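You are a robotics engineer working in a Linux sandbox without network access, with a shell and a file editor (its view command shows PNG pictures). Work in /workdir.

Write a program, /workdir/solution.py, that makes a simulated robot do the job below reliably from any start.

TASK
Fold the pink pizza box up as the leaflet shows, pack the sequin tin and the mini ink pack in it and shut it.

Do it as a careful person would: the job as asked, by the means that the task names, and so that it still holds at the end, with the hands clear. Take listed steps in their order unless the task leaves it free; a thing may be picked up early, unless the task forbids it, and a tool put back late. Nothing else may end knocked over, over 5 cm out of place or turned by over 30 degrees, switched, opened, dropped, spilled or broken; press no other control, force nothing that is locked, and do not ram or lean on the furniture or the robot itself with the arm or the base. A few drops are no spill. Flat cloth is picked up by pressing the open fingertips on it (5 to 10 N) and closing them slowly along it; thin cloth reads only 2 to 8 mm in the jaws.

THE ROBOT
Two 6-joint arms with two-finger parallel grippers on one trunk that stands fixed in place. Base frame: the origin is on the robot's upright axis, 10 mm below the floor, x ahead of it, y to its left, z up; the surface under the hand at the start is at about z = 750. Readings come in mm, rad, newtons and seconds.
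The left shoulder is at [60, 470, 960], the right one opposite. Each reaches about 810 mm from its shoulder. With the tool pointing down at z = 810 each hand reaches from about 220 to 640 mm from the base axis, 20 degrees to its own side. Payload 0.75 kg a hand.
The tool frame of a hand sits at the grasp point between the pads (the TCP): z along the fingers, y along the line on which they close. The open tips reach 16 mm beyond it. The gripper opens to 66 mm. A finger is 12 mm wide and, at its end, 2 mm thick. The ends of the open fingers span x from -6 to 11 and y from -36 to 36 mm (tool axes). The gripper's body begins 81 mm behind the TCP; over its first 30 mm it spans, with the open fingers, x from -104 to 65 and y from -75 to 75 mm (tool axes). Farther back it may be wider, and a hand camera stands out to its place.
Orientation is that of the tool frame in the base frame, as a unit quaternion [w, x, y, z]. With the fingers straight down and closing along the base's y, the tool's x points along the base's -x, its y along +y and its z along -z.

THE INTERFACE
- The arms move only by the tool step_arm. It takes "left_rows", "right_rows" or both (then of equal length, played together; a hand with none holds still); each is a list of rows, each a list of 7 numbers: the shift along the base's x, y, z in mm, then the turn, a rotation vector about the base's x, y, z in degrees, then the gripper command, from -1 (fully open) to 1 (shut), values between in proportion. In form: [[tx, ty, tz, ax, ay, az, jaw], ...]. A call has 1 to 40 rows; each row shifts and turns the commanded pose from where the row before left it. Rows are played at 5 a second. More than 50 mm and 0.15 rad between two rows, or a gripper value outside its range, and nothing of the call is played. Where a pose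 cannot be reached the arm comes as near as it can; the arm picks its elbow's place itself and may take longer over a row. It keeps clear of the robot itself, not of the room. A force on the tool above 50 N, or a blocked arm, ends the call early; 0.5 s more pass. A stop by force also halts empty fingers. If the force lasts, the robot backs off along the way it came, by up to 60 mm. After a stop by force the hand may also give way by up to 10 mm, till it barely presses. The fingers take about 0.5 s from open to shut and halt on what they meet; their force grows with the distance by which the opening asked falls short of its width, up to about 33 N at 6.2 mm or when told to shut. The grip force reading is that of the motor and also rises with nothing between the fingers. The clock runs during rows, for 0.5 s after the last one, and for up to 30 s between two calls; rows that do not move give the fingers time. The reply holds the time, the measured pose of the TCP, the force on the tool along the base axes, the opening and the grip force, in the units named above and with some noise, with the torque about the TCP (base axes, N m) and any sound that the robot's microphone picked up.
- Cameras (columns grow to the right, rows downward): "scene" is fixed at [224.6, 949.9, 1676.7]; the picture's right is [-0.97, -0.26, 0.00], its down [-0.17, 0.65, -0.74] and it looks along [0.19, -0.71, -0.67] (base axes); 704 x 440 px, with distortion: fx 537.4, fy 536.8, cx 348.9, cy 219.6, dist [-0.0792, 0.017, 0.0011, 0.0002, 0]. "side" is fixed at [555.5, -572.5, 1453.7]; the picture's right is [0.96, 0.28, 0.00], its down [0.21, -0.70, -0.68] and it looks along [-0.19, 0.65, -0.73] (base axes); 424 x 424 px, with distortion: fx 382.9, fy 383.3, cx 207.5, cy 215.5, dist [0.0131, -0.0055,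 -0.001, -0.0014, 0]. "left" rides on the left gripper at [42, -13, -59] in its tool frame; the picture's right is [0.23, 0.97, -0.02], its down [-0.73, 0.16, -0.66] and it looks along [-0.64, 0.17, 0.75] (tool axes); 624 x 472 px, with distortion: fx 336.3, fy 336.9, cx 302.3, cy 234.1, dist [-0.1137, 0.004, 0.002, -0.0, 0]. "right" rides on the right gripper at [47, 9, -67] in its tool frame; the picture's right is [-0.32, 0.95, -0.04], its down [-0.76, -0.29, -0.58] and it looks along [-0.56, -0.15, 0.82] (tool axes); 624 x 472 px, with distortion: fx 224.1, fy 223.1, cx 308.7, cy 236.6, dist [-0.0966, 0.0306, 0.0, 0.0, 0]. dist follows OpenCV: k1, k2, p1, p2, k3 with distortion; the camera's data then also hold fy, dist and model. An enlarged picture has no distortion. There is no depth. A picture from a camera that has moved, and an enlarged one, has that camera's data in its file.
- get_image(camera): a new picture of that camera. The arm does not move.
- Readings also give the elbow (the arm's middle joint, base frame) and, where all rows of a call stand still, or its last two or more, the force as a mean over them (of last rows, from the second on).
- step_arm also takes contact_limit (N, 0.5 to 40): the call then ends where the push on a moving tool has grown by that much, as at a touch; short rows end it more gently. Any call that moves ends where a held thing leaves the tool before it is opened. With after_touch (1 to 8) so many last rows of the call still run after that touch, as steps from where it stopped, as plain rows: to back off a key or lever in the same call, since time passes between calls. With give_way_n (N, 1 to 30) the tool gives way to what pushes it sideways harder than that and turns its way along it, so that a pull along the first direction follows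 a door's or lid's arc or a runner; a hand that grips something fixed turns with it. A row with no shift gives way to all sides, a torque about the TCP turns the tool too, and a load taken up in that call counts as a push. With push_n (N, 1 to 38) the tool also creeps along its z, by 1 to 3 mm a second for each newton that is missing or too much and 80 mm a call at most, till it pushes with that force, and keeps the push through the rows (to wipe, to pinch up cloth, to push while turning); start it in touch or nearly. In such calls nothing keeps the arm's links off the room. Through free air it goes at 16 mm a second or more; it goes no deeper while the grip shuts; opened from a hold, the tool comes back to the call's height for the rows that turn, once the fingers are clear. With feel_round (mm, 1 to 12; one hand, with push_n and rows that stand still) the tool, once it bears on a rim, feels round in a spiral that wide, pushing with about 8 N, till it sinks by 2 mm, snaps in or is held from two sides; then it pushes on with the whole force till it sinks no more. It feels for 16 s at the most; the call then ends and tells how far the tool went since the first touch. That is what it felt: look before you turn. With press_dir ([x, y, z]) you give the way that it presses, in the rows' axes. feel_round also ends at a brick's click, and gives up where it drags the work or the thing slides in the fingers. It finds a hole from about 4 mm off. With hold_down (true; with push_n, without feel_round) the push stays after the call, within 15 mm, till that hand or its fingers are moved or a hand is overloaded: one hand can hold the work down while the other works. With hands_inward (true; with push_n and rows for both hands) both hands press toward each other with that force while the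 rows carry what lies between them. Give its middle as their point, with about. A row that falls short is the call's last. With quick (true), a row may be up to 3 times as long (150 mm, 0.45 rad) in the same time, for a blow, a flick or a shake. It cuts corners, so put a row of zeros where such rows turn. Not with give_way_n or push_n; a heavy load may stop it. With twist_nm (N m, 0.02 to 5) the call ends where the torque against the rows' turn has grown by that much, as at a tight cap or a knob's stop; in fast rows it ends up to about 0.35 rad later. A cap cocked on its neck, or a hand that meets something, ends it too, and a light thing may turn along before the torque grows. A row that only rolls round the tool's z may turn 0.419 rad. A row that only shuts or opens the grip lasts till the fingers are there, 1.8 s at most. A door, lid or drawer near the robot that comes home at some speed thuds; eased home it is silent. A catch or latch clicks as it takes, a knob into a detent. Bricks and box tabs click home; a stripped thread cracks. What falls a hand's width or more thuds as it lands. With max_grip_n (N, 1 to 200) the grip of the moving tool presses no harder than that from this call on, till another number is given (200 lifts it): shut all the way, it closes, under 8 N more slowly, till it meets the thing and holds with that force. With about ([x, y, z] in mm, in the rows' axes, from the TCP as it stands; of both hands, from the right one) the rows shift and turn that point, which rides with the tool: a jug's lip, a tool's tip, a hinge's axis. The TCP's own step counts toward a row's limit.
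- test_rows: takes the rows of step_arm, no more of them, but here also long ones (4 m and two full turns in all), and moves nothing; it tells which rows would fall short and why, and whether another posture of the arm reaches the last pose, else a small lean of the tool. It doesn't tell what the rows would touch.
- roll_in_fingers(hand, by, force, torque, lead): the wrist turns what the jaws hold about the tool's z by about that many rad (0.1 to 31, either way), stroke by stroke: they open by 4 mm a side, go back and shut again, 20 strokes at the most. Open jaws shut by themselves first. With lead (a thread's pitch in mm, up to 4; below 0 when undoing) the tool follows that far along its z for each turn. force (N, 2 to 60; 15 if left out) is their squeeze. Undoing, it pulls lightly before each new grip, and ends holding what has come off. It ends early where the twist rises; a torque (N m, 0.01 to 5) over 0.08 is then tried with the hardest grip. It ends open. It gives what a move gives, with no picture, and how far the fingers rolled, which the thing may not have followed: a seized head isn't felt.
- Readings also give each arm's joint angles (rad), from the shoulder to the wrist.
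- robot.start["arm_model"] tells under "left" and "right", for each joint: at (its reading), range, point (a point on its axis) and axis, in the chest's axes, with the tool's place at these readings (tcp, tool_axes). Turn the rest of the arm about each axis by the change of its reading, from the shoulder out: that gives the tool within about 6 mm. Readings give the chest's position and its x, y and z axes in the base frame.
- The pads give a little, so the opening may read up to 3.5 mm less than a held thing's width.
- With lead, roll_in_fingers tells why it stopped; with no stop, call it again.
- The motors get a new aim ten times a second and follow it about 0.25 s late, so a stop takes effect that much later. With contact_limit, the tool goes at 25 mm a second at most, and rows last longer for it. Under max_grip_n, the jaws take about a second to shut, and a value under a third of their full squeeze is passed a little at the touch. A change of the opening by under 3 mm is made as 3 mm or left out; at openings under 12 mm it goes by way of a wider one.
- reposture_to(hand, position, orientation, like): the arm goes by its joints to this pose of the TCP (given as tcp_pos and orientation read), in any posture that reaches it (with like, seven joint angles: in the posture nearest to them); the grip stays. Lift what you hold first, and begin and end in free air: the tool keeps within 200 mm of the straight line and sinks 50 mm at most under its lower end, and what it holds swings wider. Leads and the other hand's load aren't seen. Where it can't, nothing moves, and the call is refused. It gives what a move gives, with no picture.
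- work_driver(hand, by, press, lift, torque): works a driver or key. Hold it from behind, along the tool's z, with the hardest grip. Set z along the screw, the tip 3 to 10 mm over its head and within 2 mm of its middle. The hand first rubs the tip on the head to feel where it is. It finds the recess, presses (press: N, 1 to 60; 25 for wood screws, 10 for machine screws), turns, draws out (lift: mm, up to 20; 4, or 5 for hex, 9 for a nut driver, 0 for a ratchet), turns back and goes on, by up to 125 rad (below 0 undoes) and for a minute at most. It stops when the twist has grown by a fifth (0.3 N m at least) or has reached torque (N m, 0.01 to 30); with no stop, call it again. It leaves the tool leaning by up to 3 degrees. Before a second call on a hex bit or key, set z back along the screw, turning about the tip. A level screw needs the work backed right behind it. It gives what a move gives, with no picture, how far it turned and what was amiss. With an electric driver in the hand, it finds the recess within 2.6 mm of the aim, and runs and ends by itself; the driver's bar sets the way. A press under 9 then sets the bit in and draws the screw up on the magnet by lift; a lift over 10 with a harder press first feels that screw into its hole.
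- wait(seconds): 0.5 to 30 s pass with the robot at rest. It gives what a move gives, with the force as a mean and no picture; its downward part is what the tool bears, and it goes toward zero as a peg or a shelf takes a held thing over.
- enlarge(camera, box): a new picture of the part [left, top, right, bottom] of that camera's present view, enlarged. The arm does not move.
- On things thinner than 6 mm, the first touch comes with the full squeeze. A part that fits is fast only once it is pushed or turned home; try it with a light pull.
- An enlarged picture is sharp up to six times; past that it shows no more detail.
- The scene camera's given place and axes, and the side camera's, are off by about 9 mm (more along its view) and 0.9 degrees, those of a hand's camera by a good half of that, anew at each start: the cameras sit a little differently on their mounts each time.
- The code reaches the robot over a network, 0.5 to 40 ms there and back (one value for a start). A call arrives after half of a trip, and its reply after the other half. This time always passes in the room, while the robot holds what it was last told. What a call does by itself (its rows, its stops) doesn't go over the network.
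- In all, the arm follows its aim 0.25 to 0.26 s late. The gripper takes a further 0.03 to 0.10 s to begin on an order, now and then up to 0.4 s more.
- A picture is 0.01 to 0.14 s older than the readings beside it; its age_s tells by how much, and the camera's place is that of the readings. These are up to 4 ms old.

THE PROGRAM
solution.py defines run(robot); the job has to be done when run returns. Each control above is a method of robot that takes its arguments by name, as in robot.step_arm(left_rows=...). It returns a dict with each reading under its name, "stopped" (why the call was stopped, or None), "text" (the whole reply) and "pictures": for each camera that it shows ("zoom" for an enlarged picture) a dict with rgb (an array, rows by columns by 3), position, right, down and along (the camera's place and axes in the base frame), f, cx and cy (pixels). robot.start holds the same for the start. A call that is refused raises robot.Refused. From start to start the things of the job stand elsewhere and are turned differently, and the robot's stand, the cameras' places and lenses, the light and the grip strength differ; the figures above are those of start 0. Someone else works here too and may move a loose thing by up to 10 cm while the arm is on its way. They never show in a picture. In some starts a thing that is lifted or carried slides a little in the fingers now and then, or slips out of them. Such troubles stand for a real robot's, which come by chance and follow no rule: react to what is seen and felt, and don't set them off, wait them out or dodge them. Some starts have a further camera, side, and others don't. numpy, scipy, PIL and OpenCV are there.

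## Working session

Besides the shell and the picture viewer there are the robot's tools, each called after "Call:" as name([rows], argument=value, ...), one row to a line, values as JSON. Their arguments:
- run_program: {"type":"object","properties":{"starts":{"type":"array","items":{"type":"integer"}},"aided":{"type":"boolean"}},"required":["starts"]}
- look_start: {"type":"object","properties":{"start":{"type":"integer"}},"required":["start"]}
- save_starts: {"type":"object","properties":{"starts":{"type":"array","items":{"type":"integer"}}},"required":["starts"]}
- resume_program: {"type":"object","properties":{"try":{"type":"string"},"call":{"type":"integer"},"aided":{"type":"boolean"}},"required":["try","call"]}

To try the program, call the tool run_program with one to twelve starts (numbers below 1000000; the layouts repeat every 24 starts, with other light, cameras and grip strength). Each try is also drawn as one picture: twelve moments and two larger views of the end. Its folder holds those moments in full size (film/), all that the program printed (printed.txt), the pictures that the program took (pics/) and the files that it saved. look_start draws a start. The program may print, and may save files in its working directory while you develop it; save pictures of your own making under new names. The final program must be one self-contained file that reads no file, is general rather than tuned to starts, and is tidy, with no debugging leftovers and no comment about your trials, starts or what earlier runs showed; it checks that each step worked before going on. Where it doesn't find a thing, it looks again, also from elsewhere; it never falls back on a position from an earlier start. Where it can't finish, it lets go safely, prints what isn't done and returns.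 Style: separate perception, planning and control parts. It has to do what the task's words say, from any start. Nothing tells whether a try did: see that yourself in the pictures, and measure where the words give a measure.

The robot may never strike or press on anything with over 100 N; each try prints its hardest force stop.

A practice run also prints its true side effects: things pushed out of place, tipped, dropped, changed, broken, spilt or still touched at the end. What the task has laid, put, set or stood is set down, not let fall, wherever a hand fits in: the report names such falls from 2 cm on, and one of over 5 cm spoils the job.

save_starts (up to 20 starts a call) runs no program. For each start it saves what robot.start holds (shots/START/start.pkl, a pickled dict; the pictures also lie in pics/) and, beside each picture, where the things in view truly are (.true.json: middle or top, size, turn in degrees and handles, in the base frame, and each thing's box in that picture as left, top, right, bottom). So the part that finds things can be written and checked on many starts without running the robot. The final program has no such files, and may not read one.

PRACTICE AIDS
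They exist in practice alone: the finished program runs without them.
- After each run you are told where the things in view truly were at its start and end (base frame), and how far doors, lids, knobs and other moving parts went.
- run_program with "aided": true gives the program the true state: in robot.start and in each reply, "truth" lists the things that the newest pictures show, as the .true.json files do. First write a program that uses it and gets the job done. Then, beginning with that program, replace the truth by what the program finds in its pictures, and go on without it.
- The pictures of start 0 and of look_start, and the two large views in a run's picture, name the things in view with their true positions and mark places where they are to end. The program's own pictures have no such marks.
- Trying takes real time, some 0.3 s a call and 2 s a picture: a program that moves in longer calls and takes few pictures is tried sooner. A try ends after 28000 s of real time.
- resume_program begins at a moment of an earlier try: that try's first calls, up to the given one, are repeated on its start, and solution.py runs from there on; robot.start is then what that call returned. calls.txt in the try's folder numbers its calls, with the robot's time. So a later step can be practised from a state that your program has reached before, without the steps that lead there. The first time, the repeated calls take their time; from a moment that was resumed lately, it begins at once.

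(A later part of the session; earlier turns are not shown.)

```bash
cd /workdir && cat src/e_job.py
```

```text
from d_planning import *
# ======================================================================================
# The job: look, plan, move, check
# ======================================================================================

SIDE_WALLS = ('right side', 'left side')
EARS = ('right front ear', 'left front ear', 'right back ear', 'left back ear')
FRONT = ('front wall', 'wall top', 'inner wall')
LATCHED = FRONT + SIDE_WALLS + EARS[:2]
CLAMPED = {**dict.fromkeys(LATCHED, 90), 'wall top': 55, 'inner wall': 125}
HOLD_SECONDS = 12
ITEM_GRIP = 8


class Job:
    def __init__(self, robot):
        self.rig = Rig(robot)
        self.eyes = Eyes(robot, self.rig)
        self.card = Springback()
        self.box = self.space = None
        self.loose, self.expected, self.slips = set(), {}, 0

    # ---- Looking ----

    def go_look(self, hand, target, turned, height):
        T = viewpoint(self.rig.arms[hand], self.eyes.wide[hand].seat, target, turned, height)
        self.rig.travel(hand, T, self.clear_height, OPEN)
        self.rig.pause(hand)

    def survey(self):
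        """Finds the flat blank, calibrates arms and cameras on it, and maps the table."""
        rig, eyes = self.rig, self.eyes
        for hand in SHOULDER:
            rig.anchor(hand)
            self.withdraw(hand)
        for first_aim in SURVEY_AIMS:
            survey = Survey()
            for hand in SHOULDER:
                for *turned, height in SURVEY[hand]:
                    aim = apply(survey.blank.frame, 50 * Y)[:2] if survey.blank else first_aim
                    self.go_look(hand, np.r_[aim, TABLE_GUESS], attitude(*turned), height)
                    survey.add(eyes.view(hand))
                self.withdraw(hand)
            for camera in eyes.fixed if survey.blank else ():
                survey.add(eyes.close_up(camera, survey.blank.all_corners()))
            if survey.settle():
                break
        else:
            raise Trouble('the flat box was not found')
        eyes.calibration, eyes.pink_levels = survey.calibration, survey.pink_levels()
        rig.adopt(survey.calibration)
        self.box, self.space = survey.blank, Workspace(rig.arms, Table(survey))
        self.find_items(ITEMS, self.space.table.board.top)
        self.withdraw(RIGHT)

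    def find_items(self, items, near):
        """Looks for things with the right hand's camera, first near a point and then all round."""
        views = []
        for *turned, height, reach in ITEM_SEARCH:
            self.go_look(RIGHT, near, attitude(*turned), height)
            views.append(self.eyes.close_up(RIGHT, near[None], reach))
            if len(views) > 1:
                found = {item: item.find(views, self.eyes.calibration, self.space.table) for item in items}
                if all(found.values()):
                    return self.space.things.update(found)
                views.append(self.eyes.view('scene'))
        raise Trouble(' and '.join(f'the {item.name}' for item in items if not found[item]) + ' could not be found')

    def look(self):
        """Sees where the box is and how it is folded, from elsewhere too if it shows badly."""
        expected, self.expected, best, before = self.expected, {}, (self.box, 0), self.box
        self.loose |= {*expected} & {*HINGES}
        for *turned, height in BOX_SEARCH:
            self.box = best[0].but({key: expected[key] for key in expected if key not in HINGES and not best[1]})
            corners = self.box.all_corners()
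            self.go_look(LEFT, (corners.min(0) + corners.max(0)) / 2, attitude(*turned), height)
            seen = self.eyes.tracker((LEFT, RIGHT, 'scene'), corners, height / 5).track(best[0], expected, self.loose)
            best = max(best, seen, key=lambda guess: guess[1])
            if best[1] > 0.55:
                break
        self.box, self.share = best
        self.space.move_packed(self.box.frame @ inv(before.frame))
        if best[1] < 0.3:
            raise Trouble('the box could not be made out')

    def sight(self, hand):
        """Checks that the box is still in place. Gives the small motion to where this hand's camera sees it."""
        self.rig.pause(hand)
        tracker = self.eyes.tracker((hand, 'scene'), self.box.all_corners(), 90)
        seen = tracker.relocate(self.box)
        if np.abs(seen.corners('base') - self.box.corners('base')).max() > 16:
            raise Trouble('the box has been moved')
        del tracker.sights[1:]
        seen = tracker.refine(seen, {'x': 1, 'y': 1, 'yaw': 0.3}, (4, 2))
        return seen.frame @ inv(self.box.frame)

    # ---- Moving ----

    @property
    def clear_height(self):
        return max(self.box.top, self.box['z'] + 40) + 25 if self.box else TABLE_GUESS + 80

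    def make_room(self, steps_for):
        """Moves the box, if need be, to where these steps can be done; gives the steps for it there."""
        for _ in range(4):
            move = self.space.plan_room(self.box, steps_for(self.box))
            if not move:
                break
            goal, plan = move
            if self.space.under_board(self.box):
                self.rig.move(RIGHT, *self.begin(board_step(self.space.table.board))[0])
            else:
                self.withdraw(RIGHT)
            self.rig.move(LEFT, *self.begin((LEFT, [plan]))[0])
            self.withdraw(RIGHT)
            self.expected = {key: goal[key] for key in ('x', 'y', 'yaw')}
            self.look()
        return steps_for(self.box)

    def choose(self, step):
        plan, margin = self.space.choose(*step)
        if margin < -12:
            raise Trouble(f'the {step[0]} hand has no room for its work')
        return plan

    def begin(self, step):
        """Goes to the start of a step, aims by sight from there, and gives the plan's other parts."""
        hand, plan = step[0], self.choose(step)
        self.rig.hover(hand, plan[0][0].T, self.clear_height, plan[0][0].jaw)
        (start,), *parts = displaced(plan, self.sight(hand))
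        self.rig.descend(hand, start.T)
        self.rig.trim(hand)
        return parts

    def withdraw(self, hand):
        if np.linalg.norm(difference(self.rig.target(hand), PARKED[hand])[0]) > 1:
            self.rig.travel(hand, PARKED[hand], self.clear_height, OPEN)

    def recover(self):
        """After a stop: lets go and gets the hands clear."""
        for hand in SHOULDER:
            if self.rig.where(hand)[2, 3] < self.clear_height + 80:
                self.rig.let_go(hand)
            self.rig.anchor(hand)
        self.withdraw(RIGHT)

    def until(self, done, action, failure, tries=4):
        """Acts and looks until the pictures show that it has worked. Both are told the number of the attempt."""
        for attempt in range(tries):
            if done(attempt):
                return
            try:
                action(attempt)
            except Trouble as trouble:
                print('Trying again:', trouble)
                self.recover()
            self.look()
        if not done(tries):
            raise Trouble(failure)

    def crease(self, step, name, rest):
        """Takes hold, bends, keeps the bend till the card has set, and lets go."""
        hand, (*bend, back) = step[0], self.begin(step)
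        self.expected[name] = rest
        self.rig.move(hand, *chain(*bend))
        self.rig.wait(HOLD_SECONDS)
        show(self.rig, hand, 'crease ' + name)
        self.rig.move(hand, *back)

    def pry(self, name):
        rig = self.rig
        meet, lift, lift_on, leave, away = self.begin(prying_step(self.box, name, self.slips))
        self.expected[name] = self.box[name]
        rig.move(LEFT, *meet)
        rig.pinch(LEFT)
        show(rig, LEFT, 'pinch', self.box.hinge(name))
        rig.move(LEFT, *lift)
        show(rig, LEFT, 'half', self.box.hinge(name))
        if rig.squeeze(LEFT) > 1:
            self.expected[name] = self.card.rest(42)
            rig.move(LEFT, *lift_on)
            rig.wait(HOLD_SECONDS)
            show(rig, LEFT, 'peak', self.box.hinge(name))
            rig.move(LEFT, *leave)
        else:
            self.slips += 1
        rig.move(LEFT, *away)

    # ---- The leaflet's steps ----

    def fold_side_walls(self):
        def merit(name):
            return self.space.rate_places(self.box, side_wall_steps(self.box, name, self.card))[2].max()

        for name in sorted(SIDE_WALLS, key=merit, reverse=True):
            self.fold_side_wall(name)

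    def fold_side_wall(self, name):
        peaks = []

        def fold(_):
            angle = self.box[name]
            if peaks:
                self.card.learn(peaks[-1], angle)
            step = self.make_room(lambda box: side_wall_steps(box, name, self.card))[0]
            if self.box[name] < LEAST_FOR_FORK:
                return self.pry(name)
            peak = wall_peak(self.box[name], self.card)
            self.crease(step, name, self.card.rest(peak))
            peaks.append(peak)

        self.until(lambda _: self.box[name] > 87 - 5 * len(peaks) > 55, fold, f'the {name} does not stay up', 9)
        self.card.learn(peaks[-1], self.box[name])

    def fold_ears(self):
        self.make_room(lambda box: [holding_step(box)] + [ear_step(box, name, 147, 88) for name in EARS])
        for name in EARS:
            self.fold_ear(name)
        self.withdraw(RIGHT)

    def fold_ear(self, name):
        peaks = []

        def fold(attempt):
            peak = min(self.card.peak(88), 150 + 3 * attempt)
            if self.box[name] > 88:
                peak = 2 * 88 - peak
            hold, ear = self.make_room(lambda box: [holding_step(box), ear_step(box, name, peak, 88)])
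            if self.rig.target(RIGHT)[2, 3] > self.box['z'] + 20:
                self.rig.move(RIGHT, *self.begin(hold)[0])
            self.crease(ear, name, 88)
            peaks.append(peak)

        def done(attempt):
            if peaks:
                self.card.learn(peaks.pop(), self.box[name])
            return abs(self.box[name] - 89) < 4 + 3 * attempt

        self.until(done, fold, f'the {name} does not stay folded')

    def raise_front_wall(self):
        def lift(_):
            if sum(self.box[name] for name in FRONT) < LEAST_FOR_FORK:
                self.make_room(lambda box: [prying_step(box, 'inner wall')])
                return self.pry('inner wall')
            hold, draw_up = self.make_room(raising_steps)
            self.rig.move(LEFT, *self.begin(hold)[0])
            self.crease(draw_up, 'front wall', self.card.rest(63))
            self.expected['inner wall'] = 7
            self.withdraw(RIGHT)

        self.until(lambda _: self.box['front wall'] > 22, lift, 'the front wall does not come up', 10)

    def roll_inner_wall(self):
        rig, clicks = self.rig, self.rig.clicks

        def roll(_):
            steadying, rolling, _ = self.make_room(rolling_steps)
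            hold, off = self.begin(steadying)
            rig.move(LEFT, *hold)
            self.box = self.box.but({'right side': 90})
            sweep, over, clamp, leave = self.begin(rolling)
            self.expected = dict.fromkeys(FRONT + SIDE_WALLS, 90)
            rig.move(RIGHT, *sweep)
            show(rig, RIGHT, 'swept')
            rig.follow(RIGHT, over)
            show(rig, RIGHT, 'rolled')
            rig.move(RIGHT, *clamp)
            rig.move(LEFT, *off)
            show(rig, RIGHT, 'clamped')
            if 3 < rig.width(RIGHT) < 10:
                self.latch(difference(plan_rolling(self.box, 0)[3][-1].T, rig.where(RIGHT))[0])
            rig.move(RIGHT, *leave)
            self.withdraw(RIGHT)

        self.until(lambda _: rig.clicks > clicks and abs(self.box['front wall'] - 90) < 8, roll,
                   'the inner wall does not click into its slots')
        self.box = self.box.but(dict.fromkeys(LATCHED, 90))
        self.loose -= {*LATCHED}

    def latch(self, drift):
        """Presses the clamped wall down till both of its tabs have clicked."""
        rig, clicks = self.rig, self.rig.clicks
        self.box = self.box.but({'x': self.box['x'] + drift[0], 'y': self.box['y'] + drift[1], **CLAMPED})
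        (ready,), near, _, leave = plan_latching(self.box)
        rig.travel(LEFT, ready.T, self.clear_height, SHUT)
        for aside in (0, 0, 3, -3, 1.5):
            if rig.clicks >= clicks + 2:
                break
            rig.move(LEFT, *near)
            press = displaced(plan_latching(self.box, aside), self.sight(LEFT))[2]
            rig.trim(LEFT)
            try:
                for way in press:
                    if rig.clicks < clicks + 2 and rig.where(LEFT)[2, 3] > way.T[2, 3] - 12:
                        rig.move(LEFT, way, way)
                        show(rig, LEFT, 'press %d' % way.push)
            except Trouble:
                rig.anchor(LEFT)
        rig.move(LEFT, *leave)

    def fold_back_wall(self):
        def fold(_):
            self.crease(self.make_room(lambda box: [tipping_step(box)])[0], 'back wall', self.card.rest(70))

        self.until(lambda _: self.box['back wall'] > 22, fold, 'the back wall does not stay up')
        self.loose |= {'lid', 'lid flap'}

    def fold_lid(self):
        for side in ('right', 'left'):
            self.fold_wing(side)

        def fold_flap(_):
            self.crease(self.make_room(lambda box: [flap_step(box, 94, 53)])[0], 'lid flap', 53)

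        self.until(lambda _: self.box['lid flap'] > 38, fold_flap, 'the lid flap does not stay folded')

    def fold_wing(self, side):
        name = side + ' lid wing'

        def fold(attempt):
            peak = min(self.card.peak(96), 157) + 3 * attempt
            pinning, folding = self.make_room(lambda box: [pinning_step(box), wing_step(box, side, peak, 90)])
            pin, unpin = self.begin(pinning)
            self.rig.move(RIGHT, *pin)
            self.crease(folding, name, 92)
            self.rig.move(RIGHT, *unpin)
            self.withdraw(RIGHT)

        self.until(lambda attempt: self.box[name] > 91 - 1.5 * attempt, fold, f'the {name} does not stay folded')

    def pack(self, item):
        rig, things = self.rig, self.space.things

        def put_in(_):
            self.make_room(lambda box: [setting_step(box, TIN.shape.size, SLOTS[TIN])] + closing_steps(box))
            self.withdraw(LEFT)
            self.look_closely(item)
            (ready, down, carry, over), (_, set_down, leave) = self.space.plan_packing(item, self.box)
            rig.travel(RIGHT, ready[0].T, 0, ready[0].jaw)
            rig.move(RIGHT, *down)
            rig.grip(RIGHT, SHUT, max_grip_n=ITEM_GRIP)
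            try:
                for ways in (carry[:1], carry[1:], over, set_down):
                    show(rig, RIGHT, 'carry')
                    if not self.holds(item):
                        raise Trouble(f'the {item.name} is not in the fingers')
                    if ways is over:
                        self.sight(RIGHT)
                    rig.move(RIGHT, *ways, carrying=ways is not set_down)
            except Trouble:
                if self.holds(item):
                    rig.travel(RIGHT, down[0].T, over[0].T[2, 3], SHUT)
                raise
            show(rig, RIGHT, 'set')
            rig.grip(RIGHT, leave[0].jaw, max_grip_n=200)
            rig.move(RIGHT, *leave)
            things[item] = Block(self.box.frame @ shift(SLOTS[item], 0, 18), things[item].size)

        def done(_):
            self.find_items([item], things[item].top)
            return lies_in(things[item], self.box)

        self.until(done, put_in, f'the {item.name} is not in the box', 5)
        self.space.packed.append(item)

    def look_closely(self, item):
        """Finds a thing anew from just above it, in the posture in which it will be taken."""
        (ready,), *_ = self.space.plan_packing(item, self.box)[0]
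        self.rig.travel(RIGHT, ready.T, self.clear_height, OPEN)
        self.rig.pause(RIGHT)
        self.rig.trim(RIGHT)
        view = self.eyes.close_up(RIGHT, self.space.things[item].top[None], 70)
        seen = item.find_again(view, self.eyes.calibration.camera(view), self.space.things[item])
        print('   seen', f1(item.last), seen and seen.top - self.space.things[item].top)
        if not seen:
            raise Trouble(f'the {item.name} has been moved')
        self.space.things[item] = seen

    def holds(self, item):
        return -10 < self.rig.width(RIGHT) - self.space.things[item].size[1] < 7

    def shut(self):
        rig = self.rig

        def close(attempt):
            pinning, closing, tucking = self.make_room(lambda box: closing_steps(box, 112 + 3 * attempt))
            pin, unpin = self.begin(pinning)
            rig.move(RIGHT, *pin)
            over, down, home, leave = self.begin(closing)
            self.expected = {'back wall': 89, 'lid': 91, 'lid flap': 88}
            rig.move(LEFT, *over)
            show(rig, LEFT, 'over')
            ready, push, tuck, back = self.choose(tucking)
            rig.move(RIGHT, *unpin, *ready, *push)
            show(rig, RIGHT, 'pushed')
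            rig.move_both(down, tuck)
            show(rig, RIGHT, 'down')
            rig.move(RIGHT, *back)
            rig.move(LEFT, *home)
            rig.wait(HOLD_SECONDS)
            show(rig, LEFT, 'home')
            rig.move(LEFT, *leave)
            self.withdraw(RIGHT)

        self.until(lambda _: self.box['back wall'] + self.box['lid'] > 172, close, 'the lid does not stay shut')


def run(robot):
    job = Job(robot)
    stages = [('find the box and the things', job.survey),
              ('fold the side walls up', job.fold_side_walls),
              ('fold the ears in', job.fold_ears),
              ('raise the front wall', job.raise_front_wall),
              ('roll the inner wall into its slots', job.roll_inner_wall),
              ('fold the back wall', job.fold_back_wall),
              ('fold the wings and the flap of the lid', job.fold_lid),
              ('pack the sequin tin', lambda: job.pack(TIN)),
              ('pack the mini ink pack', lambda: job.pack(INK_PACK)),
              ('shut the box', job.shut)]
    for number, (_, stage) in enumerate(stages):
        try:
            stage()
        except (Trouble, robot.Refused) as trouble:
            print(f'Stopped: {trouble}. Not done: ' + '; '.join(name for name, _ in stages[number:]) + '.')
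            job.recover()
            return
    print('The box is folded, packed and shut.')
```

```bash
cd /workdir && sed -n 1,300p src/d_planning.py
```

```text
from b_perception import *
from c_control import *
# ======================================================================================
# Planning: the hands' ways, from the box as it was last seen
# ======================================================================================

TOP = CARD / 2
GRIP_DEPTH = 11
LEAST_FOR_FORK = 14
PRYING_STYLES = [(-2.0, 22), (-2.6, 26), (-1.6, 26)]
SLOTS = {TIN: 29, INK_PACK: -35}
SURVEY = {LEFT: [(-150, 35, -150, 330), (180, 0, 0, 220), (-90, 0, 0, 180), (-90, 20, 180, 110),
                 (-90, 25, -90, 130), (-90, 20, 0, 110), (0, 0, 0, 170), (90, 0, 0, 130), (90, 25, 90, 170)],
          RIGHT: [(150, 35, 150, 330), (170, 15, -120, 220), (90, 20, 180, 130), (90, 30, -90, 140),
                  (90, 15, 0, 130), (60, 0, 0, 220), (-10, 15, -120, 180), (45, 22, -135, 200), (115, 27, -75, 220)]}
SURVEY_AIMS = [(380, 170), (380, 300), (380, 20)]
BOX_SEARCH = [(-95, 12, -80, 270), (-150, 30, -150, 330), (0, 0, 0, 260)]
ITEM_SEARCH = [(-40, 15, -120, 160, 150), (120, 8, -140, 170, 150), (150, 35, 150, 330, 600), (30, 0, 0, 280, 600)]
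PARKED = {LEFT: shift(330, 480, 1020) @ attitude(-45), RIGHT: shift(330, -260, 990) @ attitude(90, 15, -105)}


def viewpoint(arm, seat, target, turned, height):
    """A pose of this attitude, `height` over the target, from which the hand's camera sees it."""
    camera = turned @ seat
    place = target - camera[:3, 3] + camera[:3, 2] * (height + camera[2, 3]) / camera[2, 2]
    place[:2] = np.clip(place[:2], (290, -430), (450, 600))
    outward = (place - SHOULDER[arm.hand]) * [1, 1, 0]
    place += unit(outward) * max(0, 330 - np.linalg.norm(outward))
    for _ in range(50):
        q = arm.solve(shift(*place) @ turned)
        if q is not None and q[2] > 0.7:
            break
        place -= 10 * unit(outward)
    return shift(*place) @ turned


class Springback:
    """A crease keeps a share of its bend beyond the first few degrees. The share is learnt from the folds made."""

    ELASTIC = 10

    def __init__(self):
        self.share = 0.64

    def rest(self, peak):
        return self.share * (peak - self.ELASTIC)

    def peak(self, rest):
        return self.ELASTIC + rest / self.share

    def learn(self, peak, rest):
        if 0.45 * peak < rest < 0.9 * peak:
            self.share += 0.7 * (rest / (peak - self.ELASTIC) - self.share)


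class Straddle:
    """Poses of a hand whose jaws close across a crease, one finger inside it and one outside."""

    def __init__(self, box, name, flip, along=0):
        outline = apply(PANELS[name].unhinge, PANELS[name].corners)
        self.length, self.flip, self.ground = outline[:, 0].max(), flip, box['z']
        self.hinge = box.hinge(name) @ shift(y=outline[outline[:, 0] > self.length - 1, 1].mean() + along)

    def at(self, x, z, tilt=0, beside=0, skew=0):
        """The point `beside` the hand's middle (outward) is at x, z.

        The wrist tilts inward by `tilt` and leans along the crease by `skew`.
        """
        return (self.hinge @ shift(x, 0, z) @ turn(Y, -tilt) @ shift(x=-beside)
                @ turn(X, skew) @ attitude(-90 * self.flip))


def plan_prying(hand, angle, start_tilt, push, tilt=42, inset=1.3):
    """One fingertip holds the card down at the crease; the other pinches the flap's edge and lifts it."""
    edge = hand.length * cos(angle)
    gap, x = edge + inset, -inset - 6
    held, outer_tip = gap - 1.2, hand.flip * gap / 2

    def outer(x, z, tilt):
        return hand.at(x, z, tilt, gap / 2)

    def inner(x, z, tilt, width):
        return hand.at(x, z, tilt, -width / 2)

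    def lifting(tilts):
        return [Way(inner(x, TOP, t, held), push=push - max(0, t - 15) / 4, at=-outer_tip) for t in tilts]

    ready = Way(outer(edge + 9, 6, -7), gap)
    meet = [Way(outer(edge + out, -TOP, t), push=6, at=outer_tip, speed=3, spin=1.5)
            for out, t in ((9, -7), (-4.5, -7), (-6, start_tilt))]
    meet += [Way(inner(x, TOP, start_tilt, gap), push=force, at=-0.8 * outer_tip) for force in (push / 2, push, push)]
    lift = lifting((*np.arange(start_tilt, 0.1, 0.3), 0.5, 1.4, *np.arange(3, 22, 1.5)))
    leave = [Way(inner(x, TOP + 1, tilt, held), gap + 8, 4, -outer_tip), Way(inner(x, 3, tilt * 0.4, held), spin=3)]
    away = [Way(inner(x + 4, 12, tilt * 0.4, held), gap + 8, speed=4), Way(inner(x + 4, 50, 0, held))]
    return [ready], meet, lift, lifting(np.arange(22, tilt + 0.1, 2)), leave, away


class Fork:
    """The jaws close on the two faces of a half-raised flap, which turns it in line with the fingers."""

    def __init__(self, hand, angle, lean):
        self.hand = hand
        height = hand.at(hand.length * cos(angle), hand.length * sin(angle))[2, 3] - hand.ground
        self.depth = depth = min(24, (height - 1) / cos(lean))
        touch = depth * np.tan(np.radians(90 + lean - angle)) + CARD
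        gap = min(OPEN, touch + 24)
        self.ready = [Way(self.holding(angle, lean, gap, 8) @ shift(z=-depth - 8), gap)]
        self.ways = [Way(self.holding(angle, lean, gap, 8), speed=6)]
        for width in np.arange(gap - 3.3, 12, -3.3):
            slack = max(0, width - touch)
            turned = 90 + lean - np.degrees(np.arctan2(width - slack - CARD, depth))
            self.ways += [Way(self.holding(turned, lean, width, 8 * slack / (gap - touch)), width, speed=8)]
        self.ways += [Way(self.holding(90 + lean, lean), SHUT, speed=8)] * 3

    def holding(self, angle, tilt, width=0, out=0):
        edge = self.hand.length * np.array([cos(angle), sin(angle)]) + (out, 0)
        return self.hand.at(*edge, tilt, width / 2) @ shift(z=self.depth)


def plan_wall_fold(hand, angle, lean, peak, rest):
    fork = Fork(hand, angle, lean)
    bend = [Way(shift(z=1) @ fork.holding(a, a - 90)) for a in np.linspace(90 + lean, peak, 14)]
    back = [Way(shift(z=1) @ fork.holding(a, a - 90)) for a in np.linspace(peak, rest, 11)]
    return fork.ready, fork.ways + bend, back + plan_leaving(back[-1].T, fork.depth)


def plan_raising(box, flip, peak=65, lean=-35, end_lean=-38):
    """Takes the front flap by its end and draws the front wall up by it."""
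    fork = Fork(Straddle(box, 'inner wall', flip), box['inner wall'], lean)
    held = inv(box.but({'inner wall': 90 + lean}).placed['inner wall']) @ fork.ways[-1].T

    def way(front, slope):
        bent = box.but({'front wall': front, 'inner wall': slope - front})
        return Way(bent.placed['inner wall'] @ held, speed=5)

    lift = [way(peak * t, 90 + lean + (end_lean - lean) * t * t) for t in np.linspace(0, 1, 12)]
    back = [way(peak * (1 - 0.45 * t), 90 + end_lean + (lean - end_lean) * t) for t in np.linspace(0, 1, 6)]
    return fork.ready, fork.ways + lift, back + plan_leaving(back[-1].T, fork.depth)


def on_edge(box, name, point, depth, skew=0, flip=1):
    """The hand on the two faces of a panel, `depth` past a point (flat x, y) of its edge.

    Without skew the fingers point at the panel's crease; skew turns them in the panel's plane.
    """
    flat = shift(*point) @ pose(PANELS[name].hinge[:3, :3]) @ turn(Z, skew)
    return box.placed[name] @ flat @ turn(Y, 90) @ attitude(90 * flip) @ shift(z=depth)


def plan_taking(T, depth, gap=26):
    return [Way(T @ shift(z=-depth - 12), gap)], [Way(T, speed=10)] + [Way(T, SHUT)] * 4


def plan_leaving(T, depth, gap=26):
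    return [Way(T, gap)] * 3 + [Way(T @ shift(z=-depth - 15), speed=12)]


def slide_between(box, goal, steps=8):
    """The motions that take the box, step by step, to its goal."""
    start, end = (apply(b.frame, 50 * Y) for b in (box, goal))
    return np.array([shift(*start + t * (end - start)) @ turn(Z, t * wrap(goal['yaw'] - box['yaw'])) @ shift(*-start)
                     for t in np.linspace(0, 1, steps)])


def plan_carry(box, goal, side, skew, flip, lift=5):
    """Takes the box by a side wall to its goal."""
    start = on_edge(box, side + ' side', (SIDES[side] * (HALF_WIDTH + WALL), 20), 26, skew, flip)
    path = slide_between(box, goal) @ start
    ready, take = plan_taking(start, 26)
    carry = [Way(shift(z=lift) @ T, speed=12, spin=4) for T in path]
    return ready, take + carry + [Way(path[-1], speed=6)] + plan_leaving(path[-1], 26)


def plan_drag(box, goal, y, turned, push=14):
    """Slides the flat card to its goal under two fingertips."""
    ready, press = plan_pressing(box, 0, y, turned, OPEN, push)
    path = slide_between(box, goal) @ press[0].T
    return ready, press + [Way(T, push=push, speed=8, spin=3) for T in path] + [Way(shift(z=30) @ path[-1], speed=10)]


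def plans_to_move(box, goal):
    walls = [side for side in ('right', 'left') if box[side + ' side'] > 65]
    yield from (plan_carry(box, goal, side, skew, flip) for skew in (0, 20, -20) for side in walls for flip in (1, -1))
    yield from (plan_drag(box, goal, y, attitude(yaw, lean, yaw))
                for y in (50, 150) for lean in (0, 20, -20) for yaw in (-90, 90, 0, 180) if len(walls) < 2)


def plan_pressing(box, x, y, turned, gap, push):
    """Two fingertips hold the flat card down."""
    T = box.frame @ shift(x, y, TOP + 6 * abs(turned[2, 0])) @ turned
    return [Way(shift(z=9) @ T, gap)], [Way(T, speed=3)] + [Way(T, push=push)] * 2


def plan_ear(box, name, peak, rest, flip):
    """Takes an ear by its faces from above and turns it about its crease."""
    side, end, _ = name.split()
    s, e = SIDES[side], 1 if end == 'back' else -1
    upright = box.but({side + ' side': max(box[side + ' side'], 84)})

    def holding(angle):
        return on_edge(upright.but({name: angle}), name, (s * 131.7, e * 98), 22, -90 * s * e, flip)

    fold = [Way(holding(a), spin=8) for a in np.linspace(box[name], peak, 19)]
    back = [Way(holding(a), spin=8) for a in np.linspace(peak, rest, 8)]
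    return (*plan_taking(fold[0].T, 22), fold, back + plan_leaving(back[-1].T, 22))


def plan_rolling(box, skew):
    """One finger pushes the front flap up and rolls it over; then the jaws clamp the doubled wall.

    Halfway over, the finger draws toward the crease: a wall that is dragged inward swings the ears under the flap.
    A flap that is well bent already no longer takes the wall upright, so the other finger then backs the wall.
    """
    hand = Straddle(box, 'front wall', -1, -25)
    bent = np.clip(box['wall top'] + box['inner wall'] - 10, 0, 120)
    behind, most_lean, aside = (25, 42, (22, 0, 0)) if bent < 50 else (3, 58, (34, 0, 18))

    def way(x, z, lean, width, **more):
        return Way(hand.at(x, z, -lean, -width / 2, skew * max(0, 1 - (lean / 45) ** 2)), width, **more)

    def on_flap(angle, wall=90, behind=behind, speed=4):
        lever = np.interp(angle, (20, 45, 90, 125, 156), (34, 37, 33.5, 34, 46))
        crease = box.but({'front wall': wall, 'wall top': 0.2 * angle}).hinge('inner wall')
        x, _, z = apply(inv(hand.hinge) @ crease @ turn(Y, -0.8 * angle), (lever, 0, -TOP))
        lean = min(np.interp(angle, (50, 90, 140), (42, 22, 0)) + 90 - wall, most_lean)
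        return way(x, z, lean, min(OPEN, (behind - x * sin(wall) + z * cos(wall)) / sin(lean + wall)), speed=speed)

    sweep = [on_flap(bent, wall, speed=6) for wall in np.linspace(box['front wall'], 89, 7)]
    ready = Way(shift(*hand.hinge[:3, :3] @ aside) @ sweep[0].T, sweep[0].jaw)
    roll = [on_flap(a) for a in range(20, 158, 8) if a > bent] + [on_flap(156, 90, gap) for gap in range(behind - 6, 4, -6)]
    clamp = [way(-12, 13, 0, 18), *[Way(way(-5.6, 13, 0, 6.4).T, 4.5)] * 4]
    leave = [Way(clamp[0].T, 24)] * 3 + [Way(shift(z=60) @ clamp[0].T, speed=12)]
    return [ready], sweep, roll, clamp, leave


def plan_latching(box, aside=0):
    """The edge of the shut fingertips lies across the doubled front wall and presses on it, harder and harder."""
    def over(y, z):
        return box.frame @ shift(62, y - 62.5, z) @ attitude(-70, 38, 37)

    press = [Way(over(aside, 57), push=force, speed=3) for force in (0, 10, 20, 25, 30, 35, 35, 39, 39, 43, 43, 47)]
    return [Way(over(80, 80), SHUT)], [Way(over(0, 70), speed=15)], press, [Way(over(0, 70)), Way(over(80, 85))]


def plan_steadying(box, side, y, skew, flip, angle=90.5, push=6, depth=26):
    """Holds a side wall upright, and the box down by it."""
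    name = side + ' side'
    start, end = (on_edge(b, name, (SIDES[side] * (HALF_WIDTH + WALL), y), depth, skew * SIDES[side], flip)
                  for b in (box, box.but({name: angle})))
    ready, take = plan_taking(start, depth)
    return ready, take + [Way(end, speed=3), Way(end, push=push)], plan_leaving(end, depth)


def tipped(box, angle):
    """The motion that tips the tray over its back edge."""
    edge = box.frame @ shift(y=HALF_LENGTH)
    return edge @ turn(X, -angle) @ inv(edge)


def plan_tipping(box, yaw, peak=91):
    """Takes the tray by its front wall and tips it up against the back wall, which lies on the table."""
    start = box.frame @ shift(0, 2.4 - HALF_LENGTH, WALL - 26) @ attitude(yaw)
    tip = [Way(tipped(box, a) @ start, push=3) for a in np.linspace(0, peak, 19)]
    return (*plan_taking(start, 26), tip, [Way(way.T) for way in tip[::-1]] + plan_leaving(start, 26))


def plan_pinning(box, push=16):
    """Both fingers, lying low, hold the tray down by the top of its front wall."""
    T = box.frame @ shift(0, 17 - HALF_LENGTH, WALL + 6) @ attitude(90, 55, -90)
    return [Way(shift(z=12) @ T, 50)], [Way(T, speed=3)] + [Way(T, push=push)] * 2, [Way(shift(z=6) @ T), Way(T @ shift(z=-75))]


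def plan_wing(box, side, peak, rest, flip, skew=70, depth=18):
    """Takes a wing by its front corner, the fingers nearly along its crease, and turns it."""
    name, s = side + ' lid wing', SIDES[side]

    def holding(angle):
        return on_edge(box.but({name: angle}), name, (s * 116, 219), depth, s * skew, flip)

    fold = [Way(holding(a), spin=8) for a in np.linspace(box[name] + 15, peak, 21)]
    back = [Way(holding(a)) for a in np.linspace(peak, rest + 10, 24)]
    start = pose(fold[0].T[:3, :3], holding(box[name])[:3, 3])
    return (*plan_taking(start, depth, 30), fold, back + plan_leaving(back[-1].T, depth, 34))


def plan_flap(box, peak, rest, flip, low=15, depth=24):
    """Takes the lid's flap by its end, tips the box back by it, and bends it against the table."""
    slope = box['back wall'] + box['lid']

    def holding(angle, share):
        T = on_edge(box.but({'lid flap': angle}), 'lid flap', (0, 282.7), depth, 0, flip)
        return tipped(box, share * (slope - low)) @ T

    first = box['lid flap']
    fold = [Way(holding(first + t * (peak - first), t)) for t in np.linspace(0, 1, 16)]
    back = [Way(holding(rest + t * (peak - rest), t)) for t in np.linspace(1, 0, 10)]
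    return (*plan_taking(fold[0].T, depth), fold, back + plan_leaving(back[-1].T, depth))


def tray_walls(box):
```

```bash
cd /workdir && sed -n 300,570p src/d_planning.py
```

```text
def tray_walls(box):
    return [Block(box.frame @ turn(Z, yaw) @ shift(inner + 12, 0, WALL), (24, 170))
            for yaw, inner in ((0, 81), (90, 62), (180, 81), (270, 60))]


def lies_in(thing, box):
    x, y, z = apply(inv(box.frame), thing.top)
    return abs(x) < HALF_WIDTH - 18 and abs(y) < HALF_LENGTH - 20 and z < thing.size[2] + 8


def plan_setting_down(box, size, x, yaw, lean):
    end = box.frame @ shift(x, 4, TOP + size[2] - GRIP_DEPTH) @ attitude(yaw, lean, yaw)
    high = shift(z=WALL + 10) @ end
    return ([Way(high, size[1])], [Way(shift(z=10) @ end, speed=10), Way(end, push=1, speed=3)],
            [Way(end, min(OPEN, size[1] + 8))] * 4 + [Way(high, speed=10)])


def plan_fetching(thing, box, high, spin):
    """Takes a thing, turns it by `spin` on a low way to the tray, and lifts it over the front wall."""
    start = pose((turn(Z, -spin) @ high)[:3, :3], thing.top - GRIP_DEPTH * Z)
    outside = high[:3, 3] - 135 * box.frame[:3, 1]
    path = np.linspace(start[:3, 3], outside, 12)
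    beside_tray = min(wall.beside(path).min() for wall in tray_walls(box)) < 28
    path[:, 2] = outside[2] if beside_tray else start[2, 3] + 25
    carry = [Way(pose((turn(Z, a) @ start)[:3, :3], point), speed=15) for a, point in zip(np.linspace(0, spin, 12), path)]
    return ([Way(shift(z=35) @ start, min(OPEN, thing.size[1] + 15))], [Way(start, speed=6)], carry,
            [Way(pose(high[:3, :3], outside), speed=12), Way(high, speed=15)])


def plan_closing(box, flip, lever=52):
    """One finger pushes the lid up and over; the other comes to stand behind the back wall."""
    hand = Straddle(box, 'back wall', flip)

    def way(wall, lid, lean=None, off=TOP):
        x, _, z = apply(inv(hand.hinge) @ box.but({'back wall': wall, 'lid': lid}).placed['lid'],
                        (0, HALF_LENGTH + WALL + lever, -off))
        if lean is None:
            lean = np.degrees(np.arccos(max(cos(60), (2 - x) / 65)))
        width = np.interp(wall, (60, 90), (30, OPEN))
        return Way(hand.at(x, z, -lean, -width / 2), width, speed=5)

    wall, lid = box['back wall'], box['lid']
    ready = way(wall, lid, 66, 12)
    up = [way(a, lid, np.interp(a, (wall, 90), (66, 60))) for a in np.linspace(wall, 90, 8)]
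    over = [way(90, a) for a in np.linspace(lid, 60, 13)]
    down = [way(90, a) for a in np.linspace(60, 77, 8)]
    home = [way(90, a) for a in np.linspace(77, 90, 5)] + [Way(way(90, 94).T, push=6)] * 2
    return [Way(ready.T @ shift(z=-75), ready.jaw)], [ready] + up + over, down, home, [way(90, 86), Way(way(90, 86).T @ shift(z=-50))]


def plan_tucking(box, bend, lever=22):
    """The fingertips push the lid's flap in and follow it down into the tray.

    They bend it no more than they must, for it is the flap's spring that keeps the lid shut.
    """
    def way(lid, flap, off=0):
        panel = box.but({'back wall': 90, 'lid': lid, 'lid flap': flap}).placed['lid flap']
        point = apply(panel, (0, 238.6 + lever, -TOP - 2 - off))
        return Way(pose((box.frame @ attitude(90, 55, -90))[:3, :3], point), 50, speed=5)

    first = box['lid flap']
    push = [way(60, a) for a in np.linspace(first, bend, 10)]
    down = [way(a, bend) for a in np.linspace(60, 77, 8)]
    ready = way(60, first, 24)
    return [Way(ready.T @ shift(z=-50), 50)], [ready] + push, down, [Way(down[-1].T @ shift(z=-30))]


# ---- The steps of each stage: a hand, and the plans that it may choose from, the most liked first. ----

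def straddles(box, name):
    return sorted((Straddle(box, name, flip) for flip in (1, -1)), key=lambda hand: -hand.at(0, 0)[1, 0])


def board_step(board):
    """The fingertips keep the board from sliding. They are aimed a little above it; their push brings them down."""
    spots = [(x, y, 1) for x in np.linspace(-1, 1, 5) for y in np.linspace(-1, 1, 5)] * np.r_[board.size / 2 - 25, 7]
    poses = (shift(*apply(board.frame, spot)) @ attitude(yaw, 12, -130)
             for spot in sorted(spots, key=np.linalg.norm) for yaw in (90, 0))
    return RIGHT, [([Way(shift(z=9) @ T, 30)], [Way(T, push=force, speed=3) for force in (0, 5, 10, 15, 18, 18)]) for T in poses]


def prying_step(box, name, slips=0):
    style = PRYING_STYLES[slips % len(PRYING_STYLES)]
    return LEFT, [plan_prying(hand, box[name], *style) for hand in straddles(box, name)]


def wall_step(box, name, angle, peak, rest):
    leans = {max(angle - 90, min(angle - slope, -10)) for slope in (48, 44)}
    return LEFT, [plan_wall_fold(hand, angle, lean, peak, rest) for lean in sorted(leans) for hand in straddles(box, name)]


def wall_peak(angle, card):
    return min(card.peak(88), 137) if angle > 36 else 100


def side_wall_steps(box, name, card):
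    """What is left to do: prying the wall off the table, bending it upright, and bending it past that."""
    angle, steps = box[name], []
    if angle < LEAST_FOR_FORK:
        steps.append(prying_step(box, name))
        angle = card.rest(44)
    for _ in range(1 + (angle <= 36)):
        peak = wall_peak(angle, card)
        steps.append(wall_step(box, name, angle, peak, card.rest(peak)))
        angle = max(card.rest(peak), 45)
    return steps


def holding_step(box):
    return RIGHT, [plan_pressing(box, 25, -160, attitude(*turned), 4, 13) for turned in ((-30, 44, -90), (-15, 40, -95))]


def ear_step(box, name, peak, rest):
    return LEFT, [plan_ear(box, name, peak, rest, flip) for flip in (1, -1)]


def raising_steps(box):
    return [(LEFT, [plan_pressing(box, 0, 15, attitude(yaw, 38, 90), 4, 14) for yaw in (90, 45, 0)]),
            (RIGHT, [plan_raising(box, flip) for flip in (1, -1)])]


def rolling_steps(box):
    return [(LEFT, [plan_steadying(box, 'right', 28, 30, flip) for flip in (1, -1)]),
            (RIGHT, [plan_rolling(box, skew) for skew in (24, 30)]), (LEFT, [plan_latching(box)])]


def tipping_step(box):
    return LEFT, [plan_tipping(box, yaw) for yaw in (0, 180)]


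def pinning_step(box):
    return RIGHT, [plan_pinning(box)]


def wing_step(box, side, peak, rest):
    return LEFT, [plan_wing(box, side, peak, rest, flip * SIDES[side]) for flip in (1, -1)]


def flap_step(box, peak, rest):
    return LEFT, [plan_flap(box, peak, rest, flip) for flip in (-1, 1)]


def setting_step(box, size, x):
    return RIGHT, [plan_setting_down(box, size, x, yaw + flip, lean * cos(flip))
                   for lean in (0, 10, 16, 22, 28, 33) for yaw in (-90, -100, -110) for flip in (0, 180)]


def closing_steps(box, bend=112):
    return [pinning_step(box), (LEFT, [plan_closing(box, flip) for flip in (1, -1)]), (RIGHT, [plan_tucking(box, bend)])]


def displaced(plan, motion):
    return [[Way(motion @ way.T, way.jaw, way.push, way.at, way.speed, way.spin) for way in part] for part in plan]


def remoteness(places, x, y, yaw):
    return np.linalg.norm(np.c_[places[:, :2] - (x, y), 3 * wrap(places[:, 2] - yaw)], axis=1)


class Workspace:
    """Judges plans by their margin in mm: to the joints' limits, the robot's platform and what is on the table."""

    ENOUGH, AMPLE = 5, 18

    def __init__(self, arms, table):
        self.arms, self.table = arms, table
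        self.things, self.packed = {}, []

    def move_packed(self, motion):
        for item in self.packed:
            thing = self.things[item]
            self.things[item] = Block(motion @ thing.frame, thing.size, thing.rounding)

    def free(self, points, blocks=None):
        if blocks is None:
            blocks = [block for item, block in self.things.items() if item not in self.packed]
        return np.minimum.reduce([self.table.distance(points), *(block.distance(points) for block in blocks)])

    def under_board(self, box):
        return self.table.board.distance(place_points(box, EDGE_PANEL, EDGE_POINT)).min() < -2

    def hand_margins(self, hand, plan, motions=np.eye(4)[None], blocks=None):
        ways = [way for part in plan for way in part]
        jaws = np.array(list(accumulate((way.jaw for way in ways), lambda a, b: a if b is None else b)))
        T = motions[:, None] @ np.array([shift(z=60) @ ways[0].T] + [way.T for way in ways])
        q = self.arms[hand].joints_at(T)
        stretch = np.linalg.norm(T[..., :3, 3] - HAND_LENGTH * T[..., :3, 2] - SHOULDER[hand], axis=-1).max(1)
        joints = np.minimum(120 * np.minimum(q - JOINT_LOW, JOINT_HIGH - q).min((1, 2)), FULL_STRETCH - stretch)
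        joints[(joints < 1) | (np.abs(np.diff(q, axis=1)).max((1, 2)) > 2)] = -99
        some = np.linspace(0, len(ways) - 1, min(len(ways), 24)).astype(int)
        T, outline = T[:, some + 1], np.array([hand_outline(jaw) for jaw in jaws[some]])
        points = outline @ T[..., :3, :3].swapaxes(2, 3) + T[..., None, :3, 3]
        platform = np.minimum(np.maximum(points[..., 0] - PLATFORM_FRONT, points[..., 2] - PLATFORM_TOP),
                              np.linalg.norm((points - SHOULDER[hand])[..., :2], axis=-1) - ARM_FOOT_RADIUS)
        on_table = np.where(points[..., 2] < self.table.z + 3, self.table.inward(points) + 5, np.inf)
        return np.minimum(joints, np.minimum.reduce([self.free(points, blocks), platform, on_table]).min((1, 2)))

    def box_margins(self, box, motions):
        """The card is to be clear of other things, with its base and lid well on the table."""
        def moved(points):
            return points @ motions[:, :3, :3].swapaxes(1, 2) + motions[:, None, :3, 3]

        points = place_points(box, EDGE_PANEL[::5], EDGE_POINT[::5])
        borne = self.table.inward(moved(apply(box.frame, [(0, 0, 0), (0, 180, 0)]))) - (60, 20)
        return np.minimum(self.free(moved(points)).min(1), borne.min(1))

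    def choose(self, hand, plans, blocks=None):
        """The first plan with enough margin, else the one with most; and that margin."""
        best = None, -np.inf
        for plan in plans:
            margin = self.hand_margins(hand, plan, blocks=blocks)[0]
            best = max(best, (plan, margin), key=lambda choice: choice[1])
            if margin > self.ENOUGH:
                break
        return best

    def margins(self, box, steps, motions, floor=-25):
        margins = np.minimum(self.box_margins(box, motions), self.AMPLE)
        for hand, plans in steps:
            left = margins > floor
            margins[left] = np.minimum(margins[left], np.max([self.hand_margins(hand, plan, motions[left]) for plan in plans], 0))
        return margins

    def rate_places(self, box, steps):
        """Places (x, y, yaw) for the box with their margins for these steps, and their merits given the way there."""
        flat = max(box['left side'], box['right side']) < 65
        yaws = wrap(box['yaw'] + np.array([0, -8, 8, -16, 16])) if flat else range(-36, 37, 8)
        places = np.array([(x, y, yaw) for x in range(290, 500, 12) for y in range(20, 320, 20) for yaw in yaws])
        motions = np.array([shift(x, y, box['z']) @ turn(Z, yaw) for x, y, yaw in places]) @ inv(box.frame)
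        margins = self.margins(box, steps, motions)
        return places, margins, margins - (0.06 if flat else 0.01) * remoteness(places, box['x'], box['y'], box['yaw'] * flat)

    def plan_room(self, box, steps):
        """A better place for the box to do these steps at and a plan to move it there, or None if it may stay."""
        now = self.margins(box, steps, np.eye(4)[None])[0]
        if now > self.ENOUGH:
            return None
        places, margins, merits = self.rate_places(box, steps)
        leeway = min(0, self.box_margins(box, np.eye(4)[None])[0]) - 10
        order = np.argsort(remoteness(places, *places[merits.argmax()]) - 8 * np.maximum(margins, -25))
        worth = (margins > now + 4) & (remoteness(places, box['x'], box['y'], box['yaw']) > 7)
        for place in places[order[worth[order]][:200]]:
            goal = box.but(zip(('x', 'y', 'yaw'), place))
            if self.box_margins(box, slide_between(box, goal)).min() > leeway:
                plan, margin = self.choose(LEFT, plans_to_move(box, goal))
                if margin > 0:
                    return goal, plan
        return None

    def plan_packing(self, item, box):
        """The plans to fetch an item and to set it down that have most margin together."""
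        thing, others = self.things[item], [block for other, block in self.things.items() if other is not item]
        best = -10, None, None
        for setting in setting_step(box, thing.size, SLOTS[item])[1]:
            high = setting[0][0].T
            limit = min(self.hand_margins(RIGHT, setting, blocks=others + tray_walls(box))[0], self.ENOUGH)
            spins = np.arange(-360, 361, 15 if thing.rounding else 180) + wrap(bearing(high[:3, 1]) - 90 - thing.yaw, 180)
            if limit > best[0]:
                plans = (plan_fetching(thing, box, high, spin) for spin in sorted(spins, key=abs))
                fetching, margin = self.choose(RIGHT, plans, others)
                best = max(best, (min(margin, limit), fetching, setting), key=lambda choice: choice[0])
        self.last = best[0]
        if best[1] is None:
            raise Trouble(f'the {item.name} is out of reach')
        return best[1:]
```

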